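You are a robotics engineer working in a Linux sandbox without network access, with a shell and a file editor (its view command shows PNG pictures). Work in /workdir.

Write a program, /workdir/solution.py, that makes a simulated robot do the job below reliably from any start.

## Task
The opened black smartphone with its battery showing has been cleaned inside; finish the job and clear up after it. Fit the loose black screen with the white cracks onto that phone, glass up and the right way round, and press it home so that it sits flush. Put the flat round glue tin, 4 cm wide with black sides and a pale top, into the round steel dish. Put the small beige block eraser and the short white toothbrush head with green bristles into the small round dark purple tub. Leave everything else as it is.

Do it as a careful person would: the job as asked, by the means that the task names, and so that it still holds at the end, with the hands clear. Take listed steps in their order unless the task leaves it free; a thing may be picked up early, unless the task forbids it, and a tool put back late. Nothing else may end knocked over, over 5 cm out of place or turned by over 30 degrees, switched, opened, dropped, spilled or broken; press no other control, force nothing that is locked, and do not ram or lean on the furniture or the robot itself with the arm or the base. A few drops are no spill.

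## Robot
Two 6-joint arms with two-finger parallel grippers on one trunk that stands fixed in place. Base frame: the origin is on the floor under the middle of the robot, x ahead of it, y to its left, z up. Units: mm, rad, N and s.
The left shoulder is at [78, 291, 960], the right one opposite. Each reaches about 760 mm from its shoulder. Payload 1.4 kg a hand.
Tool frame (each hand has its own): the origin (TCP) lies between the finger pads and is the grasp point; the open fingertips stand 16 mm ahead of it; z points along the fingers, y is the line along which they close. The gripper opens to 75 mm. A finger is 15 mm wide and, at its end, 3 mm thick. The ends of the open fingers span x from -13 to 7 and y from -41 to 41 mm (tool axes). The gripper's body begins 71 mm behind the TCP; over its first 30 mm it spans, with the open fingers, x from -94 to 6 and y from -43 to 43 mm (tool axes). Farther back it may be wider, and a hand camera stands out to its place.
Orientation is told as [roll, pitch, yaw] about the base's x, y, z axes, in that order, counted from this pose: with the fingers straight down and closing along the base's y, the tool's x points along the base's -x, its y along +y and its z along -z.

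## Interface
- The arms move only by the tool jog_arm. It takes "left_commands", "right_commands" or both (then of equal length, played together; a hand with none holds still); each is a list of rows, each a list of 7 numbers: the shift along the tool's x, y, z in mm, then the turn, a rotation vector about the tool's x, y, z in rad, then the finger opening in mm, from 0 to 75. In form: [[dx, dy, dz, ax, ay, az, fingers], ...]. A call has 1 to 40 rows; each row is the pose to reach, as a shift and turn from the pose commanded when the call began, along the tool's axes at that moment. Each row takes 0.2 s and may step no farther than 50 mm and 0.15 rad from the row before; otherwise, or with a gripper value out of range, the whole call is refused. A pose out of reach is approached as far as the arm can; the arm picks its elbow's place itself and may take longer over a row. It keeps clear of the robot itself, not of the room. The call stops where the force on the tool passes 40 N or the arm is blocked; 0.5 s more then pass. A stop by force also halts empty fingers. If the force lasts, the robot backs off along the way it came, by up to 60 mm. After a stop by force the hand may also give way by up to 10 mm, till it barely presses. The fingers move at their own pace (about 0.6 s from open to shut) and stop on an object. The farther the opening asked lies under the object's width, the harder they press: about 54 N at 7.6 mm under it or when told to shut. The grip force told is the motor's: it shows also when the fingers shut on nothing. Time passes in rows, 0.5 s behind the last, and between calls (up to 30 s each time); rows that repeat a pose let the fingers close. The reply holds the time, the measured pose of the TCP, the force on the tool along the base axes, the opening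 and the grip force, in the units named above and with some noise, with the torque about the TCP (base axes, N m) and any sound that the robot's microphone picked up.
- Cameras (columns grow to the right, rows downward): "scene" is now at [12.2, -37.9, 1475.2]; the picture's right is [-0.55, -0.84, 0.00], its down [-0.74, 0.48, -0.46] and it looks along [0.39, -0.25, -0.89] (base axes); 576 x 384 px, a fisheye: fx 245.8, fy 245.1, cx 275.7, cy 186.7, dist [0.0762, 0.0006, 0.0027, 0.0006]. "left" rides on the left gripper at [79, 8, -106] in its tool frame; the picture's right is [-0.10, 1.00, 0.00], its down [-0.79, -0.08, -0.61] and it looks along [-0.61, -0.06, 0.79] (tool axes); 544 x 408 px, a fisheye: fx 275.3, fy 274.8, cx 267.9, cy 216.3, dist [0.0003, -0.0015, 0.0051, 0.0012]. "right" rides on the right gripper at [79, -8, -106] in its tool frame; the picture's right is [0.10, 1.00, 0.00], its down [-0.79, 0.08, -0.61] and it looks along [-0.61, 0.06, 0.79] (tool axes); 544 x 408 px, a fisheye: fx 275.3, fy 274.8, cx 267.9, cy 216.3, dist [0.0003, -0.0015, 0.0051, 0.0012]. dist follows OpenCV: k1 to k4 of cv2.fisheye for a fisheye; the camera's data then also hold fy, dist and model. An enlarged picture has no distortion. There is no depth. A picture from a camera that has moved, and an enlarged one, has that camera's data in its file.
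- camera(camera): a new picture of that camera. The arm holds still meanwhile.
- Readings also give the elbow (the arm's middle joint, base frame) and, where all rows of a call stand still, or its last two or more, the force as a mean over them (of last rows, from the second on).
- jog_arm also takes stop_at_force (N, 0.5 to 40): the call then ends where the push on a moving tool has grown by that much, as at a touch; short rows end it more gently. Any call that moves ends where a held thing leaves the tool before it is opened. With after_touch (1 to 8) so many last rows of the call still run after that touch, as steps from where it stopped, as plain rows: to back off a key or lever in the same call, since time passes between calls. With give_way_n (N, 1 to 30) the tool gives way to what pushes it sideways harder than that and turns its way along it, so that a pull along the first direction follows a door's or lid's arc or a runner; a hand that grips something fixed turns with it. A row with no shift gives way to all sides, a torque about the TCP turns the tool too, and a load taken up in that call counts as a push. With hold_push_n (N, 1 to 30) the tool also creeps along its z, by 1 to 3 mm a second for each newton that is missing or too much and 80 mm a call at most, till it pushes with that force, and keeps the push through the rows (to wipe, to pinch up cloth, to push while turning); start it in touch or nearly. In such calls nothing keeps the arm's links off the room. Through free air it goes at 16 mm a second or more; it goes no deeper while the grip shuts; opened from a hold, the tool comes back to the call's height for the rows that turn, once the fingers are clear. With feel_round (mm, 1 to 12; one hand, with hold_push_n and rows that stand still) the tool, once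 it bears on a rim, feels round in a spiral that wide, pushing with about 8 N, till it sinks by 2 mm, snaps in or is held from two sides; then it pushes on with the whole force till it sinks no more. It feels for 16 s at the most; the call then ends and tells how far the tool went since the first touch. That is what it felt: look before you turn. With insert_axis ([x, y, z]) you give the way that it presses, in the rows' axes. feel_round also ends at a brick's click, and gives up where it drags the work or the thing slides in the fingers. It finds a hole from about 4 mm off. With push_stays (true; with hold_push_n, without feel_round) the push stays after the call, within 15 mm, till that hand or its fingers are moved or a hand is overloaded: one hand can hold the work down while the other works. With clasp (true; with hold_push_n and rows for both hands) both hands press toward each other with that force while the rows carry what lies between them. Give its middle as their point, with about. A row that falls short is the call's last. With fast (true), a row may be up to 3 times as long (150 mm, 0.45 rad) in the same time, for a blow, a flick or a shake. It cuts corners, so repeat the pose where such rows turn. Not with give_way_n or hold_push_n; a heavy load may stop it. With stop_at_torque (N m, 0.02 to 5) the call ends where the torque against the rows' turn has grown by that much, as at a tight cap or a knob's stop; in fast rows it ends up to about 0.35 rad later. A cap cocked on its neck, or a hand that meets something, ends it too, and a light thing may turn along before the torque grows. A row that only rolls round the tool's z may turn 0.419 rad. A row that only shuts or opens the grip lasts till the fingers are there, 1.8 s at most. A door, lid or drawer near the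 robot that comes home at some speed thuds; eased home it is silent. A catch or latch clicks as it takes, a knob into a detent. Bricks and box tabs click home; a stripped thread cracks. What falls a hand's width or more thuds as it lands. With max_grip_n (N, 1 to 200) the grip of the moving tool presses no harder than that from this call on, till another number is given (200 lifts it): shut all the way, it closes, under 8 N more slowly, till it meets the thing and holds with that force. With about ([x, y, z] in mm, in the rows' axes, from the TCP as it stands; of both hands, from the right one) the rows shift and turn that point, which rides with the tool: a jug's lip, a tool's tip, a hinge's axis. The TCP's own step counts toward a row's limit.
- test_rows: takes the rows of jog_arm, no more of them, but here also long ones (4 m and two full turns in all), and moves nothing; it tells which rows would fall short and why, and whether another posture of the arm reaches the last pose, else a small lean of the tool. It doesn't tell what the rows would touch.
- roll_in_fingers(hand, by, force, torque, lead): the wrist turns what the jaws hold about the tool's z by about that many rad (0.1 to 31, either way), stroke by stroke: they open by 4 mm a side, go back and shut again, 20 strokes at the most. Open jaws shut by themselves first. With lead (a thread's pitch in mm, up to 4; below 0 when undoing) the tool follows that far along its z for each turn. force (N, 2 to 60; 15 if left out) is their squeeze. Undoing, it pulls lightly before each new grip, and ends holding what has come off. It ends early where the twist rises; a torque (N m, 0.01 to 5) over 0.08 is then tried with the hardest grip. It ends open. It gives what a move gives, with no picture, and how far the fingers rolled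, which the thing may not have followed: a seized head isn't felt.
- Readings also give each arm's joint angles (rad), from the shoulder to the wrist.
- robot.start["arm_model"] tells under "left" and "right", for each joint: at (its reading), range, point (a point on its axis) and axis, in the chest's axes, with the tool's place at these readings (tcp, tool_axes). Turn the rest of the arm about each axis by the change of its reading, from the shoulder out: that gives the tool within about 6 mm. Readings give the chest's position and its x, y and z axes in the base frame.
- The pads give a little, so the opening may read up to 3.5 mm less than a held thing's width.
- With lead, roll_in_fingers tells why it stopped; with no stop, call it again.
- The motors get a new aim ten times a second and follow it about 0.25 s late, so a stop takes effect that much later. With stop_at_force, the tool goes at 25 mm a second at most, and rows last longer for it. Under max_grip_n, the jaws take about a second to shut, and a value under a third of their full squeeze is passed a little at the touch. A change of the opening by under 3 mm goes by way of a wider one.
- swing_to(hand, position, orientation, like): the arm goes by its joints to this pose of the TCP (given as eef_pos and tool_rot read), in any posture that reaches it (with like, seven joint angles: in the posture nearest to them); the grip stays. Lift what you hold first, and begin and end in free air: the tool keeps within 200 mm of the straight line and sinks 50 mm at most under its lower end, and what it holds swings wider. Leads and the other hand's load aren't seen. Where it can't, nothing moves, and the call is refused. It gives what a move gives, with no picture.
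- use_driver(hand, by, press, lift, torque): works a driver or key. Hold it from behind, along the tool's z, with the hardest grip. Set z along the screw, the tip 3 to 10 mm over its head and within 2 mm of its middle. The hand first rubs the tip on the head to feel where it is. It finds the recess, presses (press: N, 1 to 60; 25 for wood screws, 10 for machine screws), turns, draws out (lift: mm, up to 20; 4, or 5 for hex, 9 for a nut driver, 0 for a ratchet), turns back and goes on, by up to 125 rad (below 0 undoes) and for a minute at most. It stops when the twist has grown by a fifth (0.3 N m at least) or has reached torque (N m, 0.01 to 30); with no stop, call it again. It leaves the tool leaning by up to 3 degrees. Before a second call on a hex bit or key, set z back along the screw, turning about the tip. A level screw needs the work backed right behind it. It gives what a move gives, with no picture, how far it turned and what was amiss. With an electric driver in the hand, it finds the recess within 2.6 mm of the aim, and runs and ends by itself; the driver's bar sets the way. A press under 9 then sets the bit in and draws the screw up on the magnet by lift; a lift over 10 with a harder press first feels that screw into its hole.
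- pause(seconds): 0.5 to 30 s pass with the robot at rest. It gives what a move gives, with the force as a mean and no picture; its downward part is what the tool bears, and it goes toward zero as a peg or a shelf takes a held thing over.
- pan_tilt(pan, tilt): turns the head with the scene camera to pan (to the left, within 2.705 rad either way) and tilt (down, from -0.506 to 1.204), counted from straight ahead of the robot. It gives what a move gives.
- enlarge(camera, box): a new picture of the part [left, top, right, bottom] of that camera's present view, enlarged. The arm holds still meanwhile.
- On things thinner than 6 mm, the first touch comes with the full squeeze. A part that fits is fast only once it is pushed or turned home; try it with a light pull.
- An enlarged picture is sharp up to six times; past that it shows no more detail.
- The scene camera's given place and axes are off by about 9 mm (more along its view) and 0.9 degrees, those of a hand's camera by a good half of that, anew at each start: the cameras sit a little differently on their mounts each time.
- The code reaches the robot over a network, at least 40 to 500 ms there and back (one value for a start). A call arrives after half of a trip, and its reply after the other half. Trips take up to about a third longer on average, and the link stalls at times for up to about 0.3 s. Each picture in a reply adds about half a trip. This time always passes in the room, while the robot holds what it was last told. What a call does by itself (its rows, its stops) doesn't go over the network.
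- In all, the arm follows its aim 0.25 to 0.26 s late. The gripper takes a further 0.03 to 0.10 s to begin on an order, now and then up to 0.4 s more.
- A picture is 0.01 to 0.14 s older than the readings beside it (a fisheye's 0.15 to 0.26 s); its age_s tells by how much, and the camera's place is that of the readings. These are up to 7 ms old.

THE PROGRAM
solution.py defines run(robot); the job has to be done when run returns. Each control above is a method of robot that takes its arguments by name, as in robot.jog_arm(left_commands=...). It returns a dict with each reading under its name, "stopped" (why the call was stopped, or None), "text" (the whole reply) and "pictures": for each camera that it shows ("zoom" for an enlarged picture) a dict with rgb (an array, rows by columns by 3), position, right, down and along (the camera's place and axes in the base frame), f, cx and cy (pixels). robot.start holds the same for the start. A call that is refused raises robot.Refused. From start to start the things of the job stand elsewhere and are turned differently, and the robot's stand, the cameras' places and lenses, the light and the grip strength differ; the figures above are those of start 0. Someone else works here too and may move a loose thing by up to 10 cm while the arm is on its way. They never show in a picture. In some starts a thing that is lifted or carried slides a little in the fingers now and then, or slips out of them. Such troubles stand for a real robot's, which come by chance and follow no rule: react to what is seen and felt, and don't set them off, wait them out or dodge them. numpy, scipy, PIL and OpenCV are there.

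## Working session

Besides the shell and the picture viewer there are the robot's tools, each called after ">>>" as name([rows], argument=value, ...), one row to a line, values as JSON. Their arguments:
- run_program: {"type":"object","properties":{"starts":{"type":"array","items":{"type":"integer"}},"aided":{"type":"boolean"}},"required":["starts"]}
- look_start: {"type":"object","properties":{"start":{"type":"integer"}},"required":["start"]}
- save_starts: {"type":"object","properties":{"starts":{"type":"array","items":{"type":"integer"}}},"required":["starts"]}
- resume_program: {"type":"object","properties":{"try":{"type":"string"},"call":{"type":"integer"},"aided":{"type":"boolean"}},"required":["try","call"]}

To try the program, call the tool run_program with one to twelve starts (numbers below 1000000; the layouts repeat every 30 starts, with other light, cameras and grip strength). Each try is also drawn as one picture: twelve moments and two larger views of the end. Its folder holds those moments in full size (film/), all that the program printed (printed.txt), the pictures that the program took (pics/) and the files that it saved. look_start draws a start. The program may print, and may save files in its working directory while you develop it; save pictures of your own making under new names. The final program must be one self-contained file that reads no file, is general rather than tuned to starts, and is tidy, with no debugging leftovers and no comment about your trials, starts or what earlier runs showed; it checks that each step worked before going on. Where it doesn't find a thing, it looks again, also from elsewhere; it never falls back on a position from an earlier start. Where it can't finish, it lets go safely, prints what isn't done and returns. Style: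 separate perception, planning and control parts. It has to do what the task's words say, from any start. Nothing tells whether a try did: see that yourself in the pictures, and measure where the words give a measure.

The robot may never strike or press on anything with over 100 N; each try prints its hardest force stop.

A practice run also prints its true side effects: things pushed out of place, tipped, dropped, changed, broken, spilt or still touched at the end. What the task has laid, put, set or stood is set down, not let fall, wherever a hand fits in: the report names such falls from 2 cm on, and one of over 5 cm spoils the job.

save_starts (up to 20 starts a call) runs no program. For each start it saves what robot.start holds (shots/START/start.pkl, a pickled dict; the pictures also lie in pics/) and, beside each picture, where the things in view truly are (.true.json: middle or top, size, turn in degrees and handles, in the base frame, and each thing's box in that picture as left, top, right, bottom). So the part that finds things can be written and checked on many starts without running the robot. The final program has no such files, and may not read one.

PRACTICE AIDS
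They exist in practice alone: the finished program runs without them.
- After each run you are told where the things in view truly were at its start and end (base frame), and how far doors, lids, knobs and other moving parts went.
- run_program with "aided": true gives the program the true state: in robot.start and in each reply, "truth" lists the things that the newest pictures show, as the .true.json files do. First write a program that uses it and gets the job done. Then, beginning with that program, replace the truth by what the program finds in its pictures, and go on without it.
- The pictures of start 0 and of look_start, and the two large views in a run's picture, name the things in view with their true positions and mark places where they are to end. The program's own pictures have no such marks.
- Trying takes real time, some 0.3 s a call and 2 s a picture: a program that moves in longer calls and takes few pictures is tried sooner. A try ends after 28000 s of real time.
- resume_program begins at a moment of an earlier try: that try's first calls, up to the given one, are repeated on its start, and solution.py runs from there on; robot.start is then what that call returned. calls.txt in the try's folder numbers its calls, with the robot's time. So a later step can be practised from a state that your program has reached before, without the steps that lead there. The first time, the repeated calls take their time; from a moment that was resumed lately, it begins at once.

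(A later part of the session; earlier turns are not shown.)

```bash
cd /workdir; cat parts/p0_geom.py parts/p1_view.py parts/p2_outline.py
```

```text
import cv2
import numpy as np
from scipy.ndimage import gaussian_filter1d, map_coordinates
from scipy.optimize import least_squares
from scipy.spatial.transform import Rotation


# ======================================================================
# Geometry
# ======================================================================

DOWN = np.diag([-1.0, 1.0, -1.0])


def pose(rotation=None, position=(0, 0, 0)):
    result = np.eye(4)
    if rotation is not None:
        result[:3, :3] = rotation
    result[:3, 3] = position
    return result


def inverse(frame):
    return pose(frame[:3, :3].T, -frame[:3, :3].T @ frame[:3, 3])


def turn(vector):
    return cv2.Rodrigues(np.asarray(vector, float))[0]


def turn_vector(rotation):
    return Rotation.from_matrix(rotation).as_rotvec()


def step(six):
    """The pose made of a shift (first three numbers) and a rotation vector."""
    return pose(turn(six[3:]), six[:3])


def apply(frame, points):
    return np.asarray(points, float) @ frame[:3, :3].T + frame[:3, 3]


def level(x, y, z, yaw=0.0):
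    return pose(turn([0, 0, yaw]), (x, y, z))


def yaw_of(frame):
    return float(np.arctan2(frame[1, 0], frame[0, 0]))


def wrap(angle, period=2 * np.pi):
    return (angle + period / 2) % period - period / 2


def heading(angle):
    return np.array([np.cos(angle), np.sin(angle), 0.0])


def pointing(yaw, tilt=0.0, lean=0.0):
    """Tool axes: fingers down, tilted forward about the closing line, leant sideways, then yawed."""
    return turn([0, 0, yaw]) @ turn([lean, 0, 0]) @ turn([0, -tilt, 0]) @ DOWN


# ======================================================================
# Perception: cameras
# ======================================================================

class View:
    """A picture with its lens and the camera's pose."""

    def __init__(self, picture):
        self.rgb = np.asarray(picture["rgb"], np.uint8)
        self.focal = np.array([picture["f"], picture.get("fy", picture["f"])], float)
        self.dist = picture.get("dist") if picture.get("model") == "fisheye" else None
        self.centre = np.array([picture["cx"], picture["cy"]], float) - (0 if self.dist is None else 0.5)
        axes = np.array([picture["right"], picture["down"], picture["along"]], float).T
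        self.pose = pose(Rotation.from_matrix(axes).as_matrix(), picture["position"])
        self.usable = np.ones(self.rgb.shape[:2], np.uint8)

    def _bend(self, angle):
        return 1 + sum(k * angle ** (2 * i + 2) for i, k in enumerate(self.dist))

    def pixels(self, local):
        """Pixels of points given in the camera's own axes."""
        if self.dist is None:
            flat = local[..., :2] / np.maximum(local[..., 2:], 1e-3)
        else:
            radius = np.maximum(np.hypot(local[..., 0], local[..., 1]), 1e-9)
            angle = np.arctan2(radius, local[..., 2])
            flat = local[..., :2] * (angle * self._bend(angle) / radius)[..., None]
        return flat * self.focal + self.centre

    def project(self, points):
        return self.pixels(apply(inverse(self.pose), points))

    def rays(self, pixels):
        """Unit directions of pixels in the camera's own axes."""
        flat = (np.asarray(pixels, float) - self.centre) / self.focal
        radius = np.maximum(np.linalg.norm(flat, axis=-1, keepdims=True), 1e-9)
        if self.dist is None:
            angle = np.arctan(radius)
        else:
            angle = radius
            for _ in range(12):
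                angle = radius / self._bend(angle)
        return np.concatenate([flat / radius * np.sin(angle), np.cos(angle)], axis=-1)

    def on_plane(self, pixels, z):
        rays = self.rays(pixels) @ self.pose[:3, :3].T
        return self.pose[:3, 3] + rays * ((z - self.pose[2, 3]) / rays[..., 2])[..., None]

    def sees(self, pixels):
        height, width = self.usable.shape
        u, v = np.round(np.clip(pixels, -1, 1e4)).astype(int).T
        inside = (u > 0) & (u < width - 1) & (v > 0) & (v < height - 1)
        return inside & (self.usable[np.clip(v, 0, height - 1), np.clip(u, 0, width - 1)] > 0)

    def colours(self, pixels):
        where = [pixels[..., 1], pixels[..., 0]]
        return np.stack([map_coordinates(self.rgb[..., c], where, order=1, mode="nearest", output=float)
                         for c in range(3)], axis=-1)


class Plan:
    """The bench as seen from straight above: views laid out on the level plane at height z."""

    def __init__(self, views, centre, half, z, grain):
        self.z, self.grain = z, grain
        half = np.broadcast_to(half, 2)
        self.origin = np.asarray(centre[:2], float) - half
        columns, rows = np.round(2 * half / grain).astype(int)
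        points = self.places(np.stack(np.meshgrid(np.arange(columns), np.arange(rows)), axis=-1))
        total, weights = np.zeros((rows, columns, 3), np.float32), np.zeros((rows, columns), np.float32)
        for view in views:
            pixels = view.project(points).astype(np.float32)
            inside = cv2.distanceTransform(np.pad(view.usable, 1), cv2.DIST_L2, 3)[1:-1, 1:-1]
            weight = cv2.remap(np.clip(inside - 2, 0, 25), pixels, None, cv2.INTER_LINEAR)
            span = np.median(np.linalg.norm(np.diff(pixels, axis=1), axis=2)[weight[:, 1:] > 0]) if weight[:, 1:].any() else 0
            rgb = cv2.GaussianBlur(view.rgb, (0, 0), 0.4 * span) if span > 1.3 else view.rgb
            total += cv2.remap(rgb, pixels, None, cv2.INTER_LINEAR) * weight[..., None]
            weights += weight
        self.seen = weights > 0
        self.rgb = total / np.maximum(weights, 1e-6)[..., None]

    def places(self, cells):
        flat = self.origin + np.asarray(cells, float) * self.grain
        return np.concatenate([flat, np.full(flat.shape[:-1] + (1,), self.z)], axis=-1)

    def cells(self, points):
        return (np.asarray(points, float)[..., :2] - self.origin) / self.grain


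# ======================================================================
# Perception: fitting known outlines to edges
# ======================================================================

class Outline:
    """Points along a thing's visible edges, with the way along and the way out at each."""

    def __init__(self, points, along, outward):
        self.points, self.along, self.outward = (np.asarray(a, float) for a in (points, along, outward))

    @classmethod
    def polyline(cls, corners, outward, spacing=1.5):
        points, along = [], []
        for a, b in zip(np.asarray(corners, float), np.asarray(corners, float)[1:]):
            count = max(1, int(np.linalg.norm(b - a) / spacing))
            points += [a + (b - a) * (i + 0.5) / count for i in range(count)]
            along += [(b - a) / np.linalg.norm(b - a)] * count
        return cls(points, along, [outward] * len(points))

    @classmethod
    def ellipse(cls, length, width, count=96):
        angle = np.linspace(0, 2 * np.pi, count, endpoint=False)
        c, s, zero = np.cos(angle), np.sin(angle), np.zeros(count)
        return cls(np.c_[c * length / 2, s * width / 2, zero], np.c_[-s, c, zero], np.c_[c, s, zero])

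    @classmethod
    def rectangle(cls, length, width, corner):
        """The four straight sides of a rectangle with rounded corners."""
        a, b = length / 2, width / 2
        sides = []
        for sign in (1, -1):
            sides.append(cls.polyline([(corner - a, sign * b, 0), (a - corner, sign * b, 0)], (0, sign, 0), 2.0))
            sides.append(cls.polyline([(sign * a, corner - b, 0), (sign * a, b - corner, 0)], (sign, 0, 0), 1.0))
        return cls.joined(sides)

    @classmethod
    def joined(cls, parts):
        return cls(*(np.vstack([getattr(p, name) for p in parts]) for name in ("points", "along", "outward")))

    def where(self, keep):
        return Outline(self.points[keep], self.along[keep], self.outward[keep])


def find_edges(view, outline, frame, reach, outside):
    """Seeks the edge near each point of an outline whose pose in the camera's axes is frame.

    outside maps colours to a number that rises when leaving the thing; with None, any edge counts.
    Returns the edge's pixel, its normal, its strength, and whether the point is in view.
    """
    spot = view.pixels(apply(frame, outline.points))
    along = view.pixels(apply(frame, outline.points + 0.2 * outline.along)) - spot
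    along /= np.linalg.norm(along, axis=1, keepdims=True) + 1e-9
    normal = along[:, ::-1] * [1, -1]
    outward = view.pixels(apply(frame, outline.points + 0.2 * outline.outward)) - spot
    normal *= np.where(np.sum(normal * outward, axis=1) < 0, -1, 1)[:, None]
    offsets = np.arange(-reach - 3, reach + 3.01, 0.5)
    lines = spot[:, None] + offsets[:, None] * normal[:, None]
    colours = np.mean([view.colours(lines + side * along[:, None]) for side in (-1.2, 0, 1.2)], axis=0)
    if outside is None:
        slope = np.linalg.norm(gaussian_filter1d(colours, 2.0, axis=1, order=1), axis=2)
    else:
        slope = gaussian_filter1d(outside(colours), 2.0, axis=1, order=1)
    nearness = np.where(np.abs(offsets) <= reach, 1 - 0.5 * (offsets / reach) ** 2, 0)
    best = np.clip(np.argmax(slope * nearness, axis=1), 1, len(offsets) - 2)
    rows = np.arange(len(best))
    before, peak, after = slope[rows, best - 1], slope[rows, best], slope[rows, best + 1]
    shift = np.clip(0.5 * (before - after) / np.minimum(before - 2 * peak + after, -1e-6), -1, 1)
    edge = spot + (offsets[best] + 0.5 * shift)[:, None] * normal
    return edge, normal, peak, view.sees(spot) & view.sees(edge)


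def fit_outline(sightings, frame, spread, reaches, outside, least=1.5):
    """Moves a thing's pose till its outline lies on the edges in (view, outline) pairs.

    spread says how far the pose may be off, as a shift and turn in the thing's own axes;
    reaches are the search widths in mm. Returns the pose and the share of the outline found.
    """
    change = np.zeros(6)
    cameras = [inverse(view.pose) @ frame for view, _ in sightings]
    share = 0.0
    for reach in reaches:
        found, shown = [], 0
        for camera, (view, outline) in zip(cameras, sightings):
            scale = view.focal[0] / np.linalg.norm(apply(camera, outline.points), axis=1).mean()
            edge, normal, strength, seen = find_edges(
                view, outline, camera @ step(change), max(reach * scale, 2.0), outside)
            good = seen & (strength > least)
            shown += seen.sum()
            found.append((view, camera, outline.points[good], edge[good], normal[good], scale))
        if sum(len(item[2]) for item in found) < 12:
            return frame, 0.0

        def misses(six):
            return np.concatenate([np.sum((view.pixels(apply(camera @ step(six), points)) - edge) * normal, axis=1)
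                                   for view, camera, points, edge, normal, _ in found])

        noise = np.concatenate([np.full(len(item[2]), max(0.4, 0.1 * reach * item[5])) for item in found])
        for _ in range(4):
            weight = 1 / (3 * noise * np.sqrt(1 + (misses(change) / (2 * noise)) ** 2) ** 2)
            change = least_squares(lambda six: np.r_[misses(six) * weight, six / spread], change,
                                   x_scale=spread, max_nfev=3).x
        share = float(np.sum(np.abs(misses(change)) < 1.2) / max(shown, 1))
    return frame @ step(change), share


def brightness(colours):
    return colours.mean(axis=-1)


def cyanness(colours):
    return (colours[..., 1] + colours[..., 2]) / 2 - colours[..., 0]
```

```bash
cd /workdir; cat parts/p3_locate.py parts/p5_arm.py
```

```text
# ======================================================================
# Perception: where a hand truly is
# ======================================================================

MAT = 763.0
CLUTTER = MAT + 2.0

# Silhouette of a finger in the tool's axes: (x, z) along the back edge of its
# pad, and (thickness, z) along the outer edge of its front.
FINGER_BACK = [(-4.8, 16), (-12.7, 8), (-22.5, -5), (-32.0, -20), (-42.0, -35)]
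FINGER_SIDE = [(2.9, 14), (7.6, -12.9), (12.5, -25), (20.8, -45)]
FINGER_FRONT, FINGER_END, FINGER_BEVEL = 7.0, 16.0, 0.45


def finger_outline(opening):
    parts = []
    for side in (1, -1):
        pad = side * (opening / 2 + FINGER_BEVEL)
        back = [(FINGER_FRONT - 2, pad, FINGER_END)] + [(x, pad, z) for x, z in FINGER_BACK]
        outer = [(FINGER_FRONT, side * (opening / 2 + y), z) for y, z in FINGER_SIDE]
        end = [(FINGER_FRONT - 1.05, side * (opening / 2 + y), FINGER_END) for y in (0.3, 2.2)]
        parts += [Outline.polyline(back, (0, -side, 0)), Outline.polyline(outer, (0, side, 0)),
                  Outline.polyline(end, (0, 0, 1), 0.3)]
    return Outline.joined(parts)


def blank(view, points, margin=4):
    """Marks the hull of points, given in the camera's axes, as not showing the bench."""
    edges = np.vstack([np.linspace(a, b, 6) for a in points for b in points])
    if view.dist is None:
        edges = edges[edges[:, 2] > 8]
    hull = cv2.convexHull(np.clip(view.pixels(edges), -5000, 5000).astype(np.int32))
    cv2.fillConvexPoly(view.usable, hull, 0)
    cv2.polylines(view.usable, [hull], True, 0, max(1, int(margin * view.focal[0] / 140)))


def blank_gripper(view, mount, opening):
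    """Blanks the fingers and the gripper's body in a hand camera's view; mount is the camera in the tool."""
    solids = [[(x, y, z) for x in (-94, 6) for y in (-75, 75) for z in (-68, -90)]]
    for side in (1, -1):
        for thickness, low, back, high in ((3, 16, -24, -13), (8, -13, -80, -70)):
            wide = 8 if high > -20 else 32
            solids.append([(x, side * (opening / 2 + y), low) for x in (7, -13 if low > 0 else -28) for y in (0, thickness)]
                          + [(x, side * (opening / 2 + y), high) for x in (7, back - 4) for y in (0, wide)])
    for solid in solids:
        blank(view, apply(inverse(mount), solid))
    if view.dist is not None:
        height, width = view.usable.shape
        u, v = np.meshgrid(np.arange(width), np.arange(height))
        view.usable[np.hypot(u - view.centre[0], v - view.centre[1]) > view.focal[0]] = 0


def flattened(plan):
    """A plan's colours with slow changes of light taken out."""
    seen = plan.seen.astype(np.float32)
    root = np.sqrt(plan.rgb + 4) * seen[..., None]
    mean = cv2.GaussianBlur(root, (0, 0), 6 / plan.grain) / (cv2.GaussianBlur(seen, (0, 0), 6 / plan.grain) + 1e-4)[..., None]
    return cv2.GaussianBlur((root - mean) * seen[..., None], (0, 0), 0.7)


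class BenchMap:
    """The head camera's plan of the bench, against which hand cameras find their true pose."""

    GRAIN = 0.7

    def __init__(self, views, centre, half):
        self.eye = views[0].pose[:3, 3]
        self.plan = Plan(views, centre, half, CLUTTER, self.GRAIN)
        self.detail = flattened(self.plan)

    def _matches(self, view, reach, patch, count):
        """Pairs of a pixel in the view and the place on the map that looks the same."""
        ahead = view.pose[:3, 3] + 0.4 * (view.pose[2, 3] - MAT) * view.pose[:3, 2]
        local = Plan([view], ahead, min(260, 130 + 0.6 * (view.pose[2, 3] - MAT)), CLUTTER, self.GRAIN)
        detail = flattened(local)
        half, reach = int(patch / self.GRAIN), int(reach / self.GRAIN) + 1
        clear = cv2.erode(local.seen.astype(np.uint8), np.ones((2 * half + 3,) * 2, np.uint8), borderValue=0)
        corners = cv2.goodFeaturesToTrack(detail.sum(axis=2), count, 0.002, 0.8 * half, mask=clear, blockSize=half)
        pixels, places = [], []
        for u, v in np.zeros((0, 2), int) if corners is None else corners.reshape(-1, 2).astype(int):
            place = local.places((u, v))
            a, b = np.round(self.plan.cells(place)).astype(int)
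            left, top = max(a - half - reach, 0), max(b - half - reach, 0)
            window = self.detail[top:max(b + half + reach + 1, 0), left:max(a + half + reach + 1, 0)]
            if min(window.shape[:2]) < 2 * half + 4:
                continue
            score = cv2.matchTemplate(window, detail[v - half:v + half + 1, u - half:u + half + 1], cv2.TM_CCOEFF_NORMED)
            j, i = np.unravel_index(np.argmax(score), score.shape)
            if score[j, i] < 0.55 or not (0 < i < score.shape[1] - 1 and 0 < j < score.shape[0] - 1):
                continue
            near = score[j - 1:j + 2, i - 1:i + 2]
            slope = np.array([near[1, 2] - near[1, 0], near[2, 1] - near[0, 1]]) / 2
            twist = (near[2, 2] - near[2, 0] - near[0, 2] + near[0, 0]) / 4
            bend = np.array([[near[1, 2] - 2 * near[1, 1] + near[1, 0], twist],
                             [twist, near[2, 1] - 2 * near[1, 1] + near[0, 1]]])
            if np.linalg.eigvalsh(bend)[1] > -0.004:
                continue
            cell = np.array([left + i + half, top + j + half]) - np.clip(np.linalg.solve(bend, slope), -1, 1)
            pixels.append(view.project(place))
            places.append(self.plan.places(cell))
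        return np.array(pixels).reshape(-1, 2), np.array(places).reshape(-1, 3)

    def _misses(self, camera, rays, places):
        """How far matches miss across their line of parallax, and the height that explains the rest."""
        rays = rays @ camera[:3, :3].T
        slopes = rays[:, :2] / rays[:, 2:]
        miss = camera[:2, 3] + slopes * (CLUTTER - camera[2, 3]) - places[:, :2]
        parallax = (places[:, :2] - self.eye[:2]) / (CLUTTER - self.eye[2]) - slopes
        size = np.linalg.norm(parallax, axis=1) + 1e-6
        across = (miss[:, 0] * parallax[:, 1] - miss[:, 1] * parallax[:, 0]) / size
        return across, np.sum(miss * parallax, axis=1) / size, size

    def locate(self, view):
        """Corrects a hand view's pose; tells how many matches agree with it."""
        start, agreeing = view.pose.copy(), 0
        spread = np.array([20, 20, 20, 0.08, 0.08, 0.08])
        for reach, patch, noise in ((42, 16, 2.0), (9, 10, 0.7), (6, 7, 0.3)):
            pixels, places = self._matches(view, reach, patch, 120 if reach > 10 else 300)
            if reach > 10 and len(pixels) >= 8:
                seen = view.on_plane(pixels, CLUTTER)[:, :2].copy()
                _, keep = cv2.estimateAffine2D(seen, places[:, :2].copy(), ransacReprojThreshold=5.0)
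                pixels, places = pixels[keep.ravel() > 0], places[keep.ravel() > 0]
            if len(pixels) < 8:
                view.pose = start
                return 0
            rays = view.rays(pixels)

            def scaled(six):
                across, along, size = self._misses(start @ step(six), rays, places)
                return np.r_[across / noise, along / np.hypot(noise, 2.5 * size), six / spread]

            guess = inverse(start) @ view.pose
            fit = least_squares(scaled, np.r_[guess[:3, 3], turn_vector(guess[:3, :3])], x_scale=spread, loss="soft_l1")
            fit = least_squares(scaled, fit.x, x_scale=spread, loss="cauchy")
            view.pose = start @ step(fit.x)
            agreeing = int(np.sum(np.abs(fit.fun[:-6]).reshape(2, -1).max(axis=0) < 2))
        self.last = (pixels, places, self._misses(view.pose, rays, places))
        return agreeing


# ======================================================================
# Planning: the arm's reach
# ======================================================================

class Arm:
    """Kinematics of one arm, from the model that the robot gives at the start."""

    def __init__(self, start, side):
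        model = start["arm_model"][side]
        self.used = [i for i, (low, high) in enumerate(model["range"]) if high > low]
        chest = pose(Rotation.from_matrix(np.array(start["chest axes"]).T).as_matrix(), start["chest position"])
        self.at = np.array(model["at"])[self.used]
        self.limits = np.array(model["range"])[self.used]
        self.points = apply(chest, np.array(model["point"])[self.used])
        axes = np.array(model["axis"])[self.used] @ chest[:3, :3].T
        self.axes = axes / np.linalg.norm(axes, axis=1, keepdims=True)
        self.tool = chest @ pose(Rotation.from_matrix(np.array(model["tool_axes"]).T).as_matrix(), model["tcp"])

    def _chain(self, joints):
        rotation, shift, axes, points = np.eye(3), np.zeros(3), [], []
        for axis, point, angle in zip(self.axes, self.points, joints - self.at):
            axes.append(rotation @ axis)
            points.append(rotation @ point + shift)
            rotation = rotation @ turn(axis * angle)
            shift = points[-1] - rotation @ point
        return pose(rotation, shift) @ self.tool, np.array(axes), np.array(points)

    def forward(self, joints):
        return self._chain(joints)[0]

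    def solve(self, goal, seed=None):
        """Joint angles for a tool pose, and how far they fall short of it in mm."""
        if seed is None:
            away = goal[:3, 3] - self.points[0]
            seed = [np.arctan2(away[1], away[0]) * self.axes[0, 2], 0.7, 1.3, 1.0, np.pi / 2, 0.0]
        joints, short = np.array(seed, float), np.inf
        for _ in range(40):
            frame, axes, points = self._chain(joints)
            miss = np.r_[goal[:3, 3] - frame[:3, 3], 200 * turn_vector(goal[:3, :3] @ frame[:3, :3].T)]
            short, before = np.linalg.norm(miss), short
            if short < 0.005 or abs(before - short) < 1e-3 * short:
                break
            jacobian = np.vstack([np.cross(axes, frame[:3, 3] - points).T, 200 * axes.T])
            change = np.linalg.solve(jacobian.T @ jacobian + 16 * np.eye(6), jacobian.T @ miss)
            joints = np.clip(joints + change * min(1, 0.4 / np.abs(change).max()), *self.limits.T)
        return joints, short

    def ease(self, goal):
        """How far the joints stay from their ends at a pose, in rad; below 0 if it is out of reach."""
        joints, short = self.solve(goal)
        if short > 0.5:
            return -1.0
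        room = np.minimum(joints - self.limits[:, 0], self.limits[:, 1] - joints)
        return float(np.min(room / [1, 1, 2.5, 1, 1, 1]))
```

```bash
cd /workdir; cat parts/p7_hand.py parts/x_debug.py parts/e5.py
```

```text
# ======================================================================
# Control: one hand
# ======================================================================

OPEN = 75.0


class Halted(Exception):
    """A move ended early, because something was in the way or a held thing was lost."""


class Hand:
    """Moves one hand in the map's frame, making up for its joints' friction and its readings' errors."""

    SLACK = np.array([3.0, 11.0, 7.0, 4.0, 4.0, 7.0]) / 1000
    PARKED = np.array([0.0, -0.35, 1.40, 1.35, np.pi / 2, 0.0])

    def __init__(self, robot, side):
        self.robot, self.side = robot, side
        self.arm = Arm(robot.start, side)
        self.reply = robot.start
        self.opening = OPEN
        self.command = self.joints()
        self.sag = np.zeros(6)
        self.shift, self.twist = np.zeros(3), np.eye(3)
        self.mount = inverse(self.reading()) @ View(robot.start["pictures"][side]).pose

    def reading(self):
        rotation = Rotation.from_euler("xyz", self.reply[self.side + "_tool_rot"]).as_matrix() @ DOWN
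        return pose(rotation, self.reply[self.side + "_eef_pos"])

    def joints(self):
        return self.arm.solve(self.reading(), np.array(self.reply[self.side + "_joint angles"])[self.arm.used])[0]

    def width(self):
        return self.reply[self.side + "_width"]

    def pose(self):
        reading = self.reading()
        return pose(self.twist @ reading[:3, :3], reading[:3, 3] + self.shift)

    def as_read(self, goal):
        return pose(self.twist.T @ goal[:3, :3], goal[:3, 3] - self.shift)

    def is_at(self, true_pose):
        """Takes note of where the tool has been seen to be."""
        reading = self.reading()
        self.shift = true_pose[:3, 3] - reading[:3, 3]
        self.twist = true_pose[:3, :3] @ reading[:3, :3].T

    def _play(self, commands, **options):
        """Sends joint commands as rows, one for each."""
        for first in range(0, len(commands), 40):
            part = commands[first:first + 40]
            origin = inverse(self.arm.forward(self.command))
            frames = [origin @ self.arm.forward(joints) for joints in part]
            rows = [[*map(float, f[:3, 3]), *map(float, turn_vector(f[:3, :3])), float(self.opening)] for f in frames]
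            self.reply = self.robot.jog_arm(**{self.side + "_commands": rows}, **options)
            self.command = part[-1]
            TRACE(self)
            if self.reply["stopped"]:
                self.command = self.joints() + self.sag
                raise Halted(str(self.reply["stopped"]))

    def _follow(self, path, learn=True):
        """Runs along joint angles, leading each joint by its slack in the way that it turns."""
        start = self.joints()
        lead, commands = self.command - start - self.sag, []
        for before, joints in zip([start] + path, path):
            lead = np.clip(lead + 4 * (joints - before), np.minimum(lead, -self.SLACK), np.maximum(lead, self.SLACK))
            lead = np.where(np.abs(joints - start) > 0.03, np.clip(lead, -self.SLACK, self.SLACK), lead)
            commands.append(np.clip(joints + self.sag + lead, *self.arm.limits.T))
        self._play(self._in_rows(commands + commands[-1:]))
        if learn:
            end = self.joints()
            miss = np.clip(self.command - end - self.sag - np.sign(end - start) * self.SLACK, -0.02, 0.02)
            self.sag += np.where(np.abs(end - start) > 0.01, 0.5 * miss, 0)

    def _in_rows(self, commands):
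        """Fills in commands so that no row steps too far."""
        rows = []
        for before, after in zip([self.command] + commands, commands):
            gap = inverse(self.arm.forward(before)) @ self.arm.forward(after)
            count = int(max(np.linalg.norm(gap[:3, 3]) / 42, np.linalg.norm(turn_vector(gap[:3, :3])) / 0.125)) + 1
            rows += [before + (after - before) * (i + 1) / count for i in range(count)]
        return rows

    @staticmethod
    def _eased(count):
        return (1 - np.cos(np.pi * np.arange(1, count + 1) / count)) / 2

    def move(self, goal, pace=25.0, learn=True):
        """Goes straight to a pose, at about pace mm a row."""
        start, goal = self.reading(), self.as_read(goal)
        shift, spin = goal[:3, 3] - start[:3, 3], turn_vector(goal[:3, :3] @ start[:3, :3].T)
        count = int(max(np.linalg.norm(shift), 300 * np.linalg.norm(spin)) / pace) + 2
        path, joints = [], self.joints()
        for part in self._eased(count):
            joints, short = self.arm.solve(pose(turn(spin * part) @ start[:3, :3], start[:3, 3] + shift * part), joints)
            if short > 15:
                raise Halted("out of reach")
            path.append(joints)
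        self._follow(path, learn)

    def miss(self, goal):
        """How far the tool is from a pose, as a shift and turn in the goal's axes."""
        gap = inverse(goal) @ self.pose()
        return np.r_[gap[:3, 3], turn_vector(gap[:3, :3])]

    def settle(self, goal, within=0.7, pace=25.0, tries=4):
        """Goes to a pose and corrects till the readings agree with it."""
        for _ in range(tries):
            self.move(goal, pace)
            miss = self.miss(goal)
            if np.linalg.norm(miss[:3]) < within and np.linalg.norm(miss[3:]) < within / 60:
                return

    def swing(self, *postures):
        """Goes by the joints through postures, in free air."""
        path, start = [], self.joints()
        for posture in postures:
            count = int(np.abs(posture - start).max() / 0.06) + 2
            path += [start + (posture - start) * part for part in self._eased(count)]
            start = posture
        self._follow(path)

    def fingers(self, opening, force=None, rows=3):
        self.opening = opening
        self._play([self.command] * rows, **({} if force is None else {"max_grip_n": force}))

    def park(self):
        """Draws the hand up and back to its shoulder, then turns the arm straight ahead."""
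        self.swing(np.r_[self.joints()[0], self.PARKED[1:]], self.PARKED)

    def reach_out(self, goal):
        """Leaves the parked posture for a pose above the bench."""
        joints = self.arm.solve(self.as_read(goal))[0]
        self.swing(np.r_[joints[0], self.PARKED[1:]], joints)

    def picture(self):
        return self._placed(self.robot.camera(camera=self.side)["pictures"][self.side])

    def enlarged(self, wide, points, margin=12):
        """An enlarged picture of the part of a wide view that shows some points."""
        view = self._placed(enlarge(self.robot, self.side, wide, points, margin))
        view.pose = wide.pose.copy()
        return view

    def _placed(self, picture):
        view = View(picture)
        view.pose = self.pose() @ self.mount
        return view

    def calibrate(self):
        """Finds where the camera sits on the hand from the outline of its fingers."""
        sightings = []
        for opening in (36.0, OPEN):
            self.fingers(opening, rows=4)
            view = View(self.robot.enlarge(camera=self.side, box=[150, 130, 390, 370])["pictures"]["zoom"])
            view.pose = self.mount
            sightings.append((view, finger_outline(opening)))
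        spread = np.array([5, 5, 5, 0.007, 0.007, 0.007])
        tool, share = fit_outline(sightings, np.eye(4), spread, (14, 8, 4, 2, 1), brightness)
        self.mount = inverse(tool) @ self.mount
        KEEP('fing', self.side, sightings, share)
        return share


def enlarge(robot, camera, wide, points, margin):
    pixels = wide.project(points)
    height, width = wide.usable.shape
    half = min(np.ptp(pixels, axis=0).max() / 2 + margin, height / 2)
    u, v = np.clip((pixels.min(axis=0) + pixels.max(axis=0)) / 2, half, [width - half, height - half])
    box = [int(u - half), int(v - half), int(u + half), int(v + half)]
    return robot.enlarge(camera=camera, box=box)["pictures"]["zoom"]


import pickle
np.set_printoptions(precision=2,suppress=True,linewidth=200)
LOG=[];JOINTS=[]
def KEEP(*a):
    import copy
    LOG.append(copy.deepcopy(a))
def TRACE(h):
    r=h.reply
    JOINTS.append((h.side,h.command.copy(),h.joints(),h.sag.copy(),r[h.side+'_ft_force']))
    extra=[l for l in r['text'].split('\n') if not l.startswith(('clock','left_','right_','chest','head pan')) and 'joints allow' not in l]
    if extra or r['stopped']: print('!!',r['clock'],r['stopped'],extra)
def DUMP():
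    pickle.dump((LOG,JOINTS),open('log.pkl','wb'))
def six(T): return np.r_[T[:3,3],np.degrees(turn_vector(T[:3,:3]))]
def truth(r,*names):
    return [(t['name'],t.get('centre'),t.get('yaw'),t.get('tilt'),t.get('foot_top_z')) for t in r.get('truth',[]) if t['name'] in names]
def box_outline(frame,eye,L,W,H,c):
    o=Outline.rectangle(L,W,c);e=apply(inverse(frame),eye)
    o.points[np.sum((e-o.points)*o.outward,1)>0,2]=-H
    return o
def fitbox(vs,P,dims,spread,reaches):
    return fit_outline([(v,box_outline(P,v.pose[:3,3],*dims)) for v in vs],P,np.array(spread),reaches,cyanness)
PHD=(158,72,7,10);SCD=(156,70,1,10)
def corners(P,L,W): return apply(P,[(a*L/2,b*W/2,0) for a in(-1,1) for b in(-1,1)])
def run(robot):
    try: run2(robot)
    finally: DUMP()
def run2(robot):
    hands={s:Hand(robot,s) for s in ('left','right')}
    for h in hands.values():
        T=h.pose();T[0,3]=min(T[0,3],200);h.move(T);h.park();print('calib',h.calibrate(),h.mount[:3,3])
    robot.pan_tilt(pan=0.0,tilt=1.0)
    r=robot.camera(camera='scene');wide=View(r['pictures']['scene'])
    tr={t['name']:t for t in r['truth']}
    tiles=[View(enlarge(robot,'scene',wide,[X],50)) for X in [(400,110,763),(400,-110,763),(610,110,763),(610,-110,763)]]
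    c=tr['cracked phone']['centre']
    P,sh=fitbox(tiles,level(c[0],c[1],770,np.radians(87)),PHD,[15,15,1e-3,1e-5,1e-5,.1],(25,18,10,5,2))
    P1,sh=fitbox(tiles,P,PHD,[10,10,10,.015,.015,.1],(2,1.5,1))
    fix=level(*P1[:2,3],770,yaw_of(P1))@inverse(P1);P=fix@P1
    for t in tiles:t.pose=fix@t.pose
    KEEP('tiles',tiles);print('phone',six(P),sh)
    M=BenchMap(tiles,(510,0),(230,260))
    S=level(P[0,3]-76,P[1,3]+4,766,yaw_of(P)+0.017)
    h=hands['right']
    def look(pts,held=None):
        v=h.picture();z=h.enlarged(v,pts)
        for w in (v,z): blank_gripper(w,h.mount,h.width())
        import copy
        u=copy.deepcopy(v)
        if held is not None: blank(u,apply(inverse(h.mount)@held,[(a*80,b*37,0) for a in(-1,1) for b in(-1,1)]))
        n=M.locate(u);v.pose=z.pose=u.pose;h.is_at(v.pose@inverse(h.mount));KEEP('look',v,z,h.pose(),h.reply.get('truth'))
        print('  look',n,'shift',h.shift,'twist',np.degrees(turn_vector(h.twist)))
        return v,z
    def over(F,dz,dx=0,dy=0,tilt=0):
        return F@pose(pointing(0,tilt),(dx,dy,dz+16))
    h.reach_out(over(S,80,0,-30))
    v,z=look(np.vstack([corners(P,158,72),corners(S,156,70)]))
    P,sh=fitbox([v,z],P,PHD,[5,5,2,.02,.02,.05],(6,3,1.5,1));print('phone',six(P),sh)
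    S,sh=fitbox([v,z],S,SCD,[5,5,2,.02,.02,.05],(6,3,1.5,1));print('screen',six(S),sh)
    for i in range(3):
        G=over(level(*S[:3,3],yaw_of(S)),9,0,1.5)
        h.settle(G,0.5)
        v,z=look(corners(S,120,90))
        P,sh=fitbox([v,z],P,PHD,[5,5,2,.02,.02,.05],(3,1.5,1));print('phone',six(P),sh)
        S,sh=fitbox([v,z],S,SCD,[5,5,2,.02,.02,.05],(3,1.5,1));print('screen',six(S),sh)
        G=over(level(*S[:3,3],yaw_of(S)),9,0,1.5);m=h.miss(G);print('miss',m[:3],np.degrees(m[3:]))
        if abs(m[1])<0.5 and np.abs(m[3:]).max()<0.01:break
    S0=level(*S[:3,3],yaw_of(S))
    for dz,dy in ((2,1.5),(-2,0.8),(-4.5,0.8)):
        h.move(over(S0,dz,0,dy),3,learn=False);m=h.miss(over(S0,dz,0,dy));print('down',dz,m[:3],np.degrees(m[3:]),h.reply['right_ft_force'])
    v,z=look(corners(S,120,90));print(six(inverse(S0)@h.pose()@pose(DOWN,(0,0,16))))
    h.fingers(0,force=20,rows=6);print('width',h.width(),h.reply['right_grasp_force'],truth(h.reply,'cracked phone','cracked screen'))
    T=h.pose();H=inverse(T)@S;T[2,3]+=18;h.move(T,4,learn=False);print('width',h.width(),truth(h.reply,'cracked phone','cracked screen'))
    v,z=look(corners(h.pose()@H,140,90),H)
    P,sh=fitbox([v],P,PHD,[5,5,2,.02,.02,.05],(4,2,1));print('phone',six(P),sh)
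    S,sh=fitbox([v,z],h.pose()@H,SCD,[5,5,2,.05,.05,.05],(4,2,1));H=inverse(h.pose())@S;print('held',H[:3,3],np.degrees(turn_vector(DOWN@H[:3,:3])),sh)
    P0=level(*P[:3,3],yaw_of(P))
    for dz in (10,4):
        G=P0@pose(None,(0,0,dz+1))@inverse(H);h.settle(G,0.5,10)
        v,z=look(corners(h.pose()@H,158,72),H);m=h.miss(G);print('miss',m[:3],np.degrees(m[3:]),truth(h.reply,'cracked phone','cracked screen'))
    for dz in (2,0,-2):
        G=P0@pose(None,(0,0,dz+1))@inverse(H);h.move(G,3,learn=False);m=h.miss(G);print('down',dz,m[:3],np.degrees(m[3:]),h.reply['right_ft_force'],truth(h.reply,'cracked phone','cracked screen'))
    look(corners(P,158,72),H)
    h.fingers(75,rows=4);print(truth(h.reply,'cracked phone','cracked screen'))
    T=h.pose();T[2,3]+=15;h.move(T,4,learn=False)
    v,z=look(corners(P,158,72));print(truth(h.reply,'cracked phone','cracked screen'))
    for a in(-1,1):
        for b in (-1,1): KEEP('corner',h.enlarged(v,apply(P,[(a*72,b*30,0)]),36))
```

```bash
cd /workdir; ls runs/010_start0 runs/010_start0/pics runs/010_start0/film; cat dev.py mk.sh mont.py; cat runs/010_start0/calls.txt | cut -c1-150 | tail -60
```

```text
runs/010_start0:
calls.txt
film
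film.png
log.pkl
pics
printed.txt
solution.py

runs/010_start0/film:
00_0s.png
01_15s.png
02_21s.png
03_28s.png
04_45s.png
05_51s.png
06_61s.png
07_67s.png
08_86s.png
09_99s.png
10_106s.png
11_112s.png

runs/010_start0/pics:
000_left.json
000_left.png
000_right.json
000_right.png
000_scene.json
000_scene.png
005_zoom.json
005_zoom.png
007_zoom.json
007_zoom.png
013_zoom.json
013_zoom.png
015_zoom.json
015_zoom.png
018_scene.json
018_scene.png
019_zoom.json
019_zoom.png
020_zoom.json
020_zoom.png
021_zoom.json
021_zoom.png
022_zoom.json
022_zoom.png
025_right.json
025_right.png
026_zoom.json
026_zoom.png
032_right.json
032_right.png
033_zoom.json
033_zoom.png
039_right.json
039_right.png
040_zoom.json
040_zoom.png
047_right.json
047_right.png
048_zoom.json
048_zoom.png
053_right.json
053_right.png
054_zoom.json
054_zoom.png
058_right.json
058_right.png
059_zoom.json
059_zoom.png
065_right.json
065_right.png
066_zoom.json
066_zoom.png
070_right.json
070_right.png
071_zoom.json
071_zoom.png
076_right.json
076_right.png
077_zoom.json
077_zoom.png
081_right.json
081_right.png
082_zoom.json
082_zoom.png
083_zoom.json
083_zoom.png
084_zoom.json
084_zoom.png
085_zoom.json
085_zoom.png
086_zoom.json
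086_zoom.png
import glob,pickle,sys,time
for _f in sorted(glob.glob('/workdir/parts/p[0-9]*.py')): exec(compile(open(_f).read(),_f,'exec'))
from mont import mont
np.set_printoptions(precision=3,suppress=True,linewidth=200)
rpy=lambda r:Rotation.from_euler('xyz',r).as_matrix()@DOWN
tool=lambda r,h:pose(rpy(r[h+'_tool_rot']),r[h+'_eef_pos'])
six=lambda T:np.r_[T[:3,3],np.degrees(turn_vector(T[:3,:3]))]
def draw(view,pts,im=None,col=(0,0,255),k=1):
    if im is None: im=cv2.resize(view.rgb[...,::-1].copy(),None,fx=k,fy=k,interpolation=cv2.INTER_CUBIC)
    for u,v in view.project(pts):
        if abs(u)<5000 and abs(v)<5000: cv2.circle(im,(int(((u+.5)*k-.5)*16),int(((v+.5)*k-.5)*16)),10,col,-1,cv2.LINE_AA,4)
    return im
def calib(log,h):
    vs=[]
    for hh,r,z in log['fing']:
        if hh==h:
            v=View(z);v.pose=vs[0][0].pose if vs else inverse(tool(r,h))@v.pose
            if r[h+'_width']>30: vs.append((v,finger_outline(r[h+'_width'])))
    F,sh=fit_outline(vs,np.eye(4),np.array([5,5,5,.007,.007,.007]),(12,7,3,1.5,.8),brightness)
    return inverse(F)@vs[0][0].pose,sh
def box_outline(frame,eye,L,W,H,c):
    o=Outline.rectangle(L,W,c);e=apply(inverse(frame),eye)
    o.points[np.sum((e-o.points)*o.outward,1)>0,2]=-H
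    return o
#!/bin/bash
cd /workdir; cat parts/p[0-9]*.py parts/x_debug.py "$@" > solution.py; python3 -m py_compile solution.py
import sys,cv2,numpy as np
def mont(files,out,cols=3,size=None):
    ims=[cv2.imread(f) if isinstance(f,str) else f for f in files]
    if size: ims=[cv2.resize(i,(size,int(size*i.shape[0]/i.shape[1])),interpolation=cv2.INTER_AREA if size<i.shape[1] else cv2.INTER_CUBIC) for i in ims]
    h=max(i.shape[0] for i in ims);w=max(i.shape[1] for i in ims)
    rows=(len(ims)+cols-1)//cols
    M=np.zeros((rows*h,cols*w,3),np.uint8)
    for k,i in enumerate(ims):
        if i.ndim==2:i=cv2.cvtColor(i,cv2.COLOR_GRAY2BGR)
        M[k//cols*h:k//cols*h+i.shape[0],k%cols*w:k%cols*w+i.shape[1]]=i
    cv2.imwrite(out,M)
if __name__=='__main__':
    mont(sys.argv[4:],sys.argv[1],int(sys.argv[2]),int(sys.argv[3]) or None)
12 25.5 s enlarge
13 27.5 s pan_tilt
14 27.8 s camera
15 28.3 s enlarge
16 28.8 s enlarge
17 29.4 s enlarge
18 29.9 s enlarge
19 38.7 s jog_arm
20 39.0 s camera
21 39.5 s enlarge
22 43.0 s jog_arm
23 44.5 s jog_arm
24 46.0 s jog_arm
25 47.4 s jog_arm
26 47.9 s camera
27 48.3 s enlarge
28 50.9 s jog_arm
29 52.4 s jog_arm
30 53.8 s jog_arm
31 55.3 s jog_arm
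32 55.6 s camera
33 56.1 s enlarge
34 58.6 s jog_arm
35 60.0 s jog_arm
36 61.5 s jog_arm
37 62.9 s jog_arm
38 63.2 s camera
39 63.8 s enlarge
40 66.6 s jog_arm
41 68.2 s jog_arm
42 70.1 s jog_arm
43 70.5 s camera
44 70.9 s enlarge
45 78.6 s jog_arm
46 80.8 s jog_arm
47 81.2 s camera
48 81.7 s enlarge
49 85.7 s jog_arm
50 87.2 s jog_arm
51 88.7 s jog_arm
52 90.1 s jog_arm
53 90.4 s camera
54 91.0 s enlarge
55 93.6 s jog_arm
56 95.1 s jog_arm
57 95.5 s camera
58 96.0 s enlarge
59 98.6 s jog_arm
60 100.3 s jog_arm
61 101.7 s jog_arm
62 102.1 s camera
63 102.6 s enlarge
64 105.7 s jog_arm
65 107.8 s jog_arm
66 108.1 s camera
67 108.6 s enlarge
68 110.0 s enlarge
69 110.5 s enlarge
70 111.0 s enlarge
71 111.5 s enlarge
```

View /workdir/start0/pics/000_scene.png

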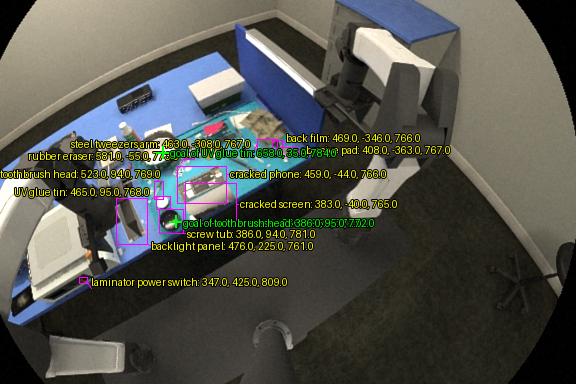

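```bash
cd /workdir; P=runs/010_start0/pics; python3 mont.py v/a.png 3 544 $P/047_right.png $P/048_zoom.png $P/054_zoom.png $P/053_right.png $P/058_right.png $P/059_zoom.png; python3 mont.py v/b.png 2 576 $P/019_zoom.png $P/020_zoom.png $P/021_zoom.png $P/022_zoom.png
```

```text
(no output)
```

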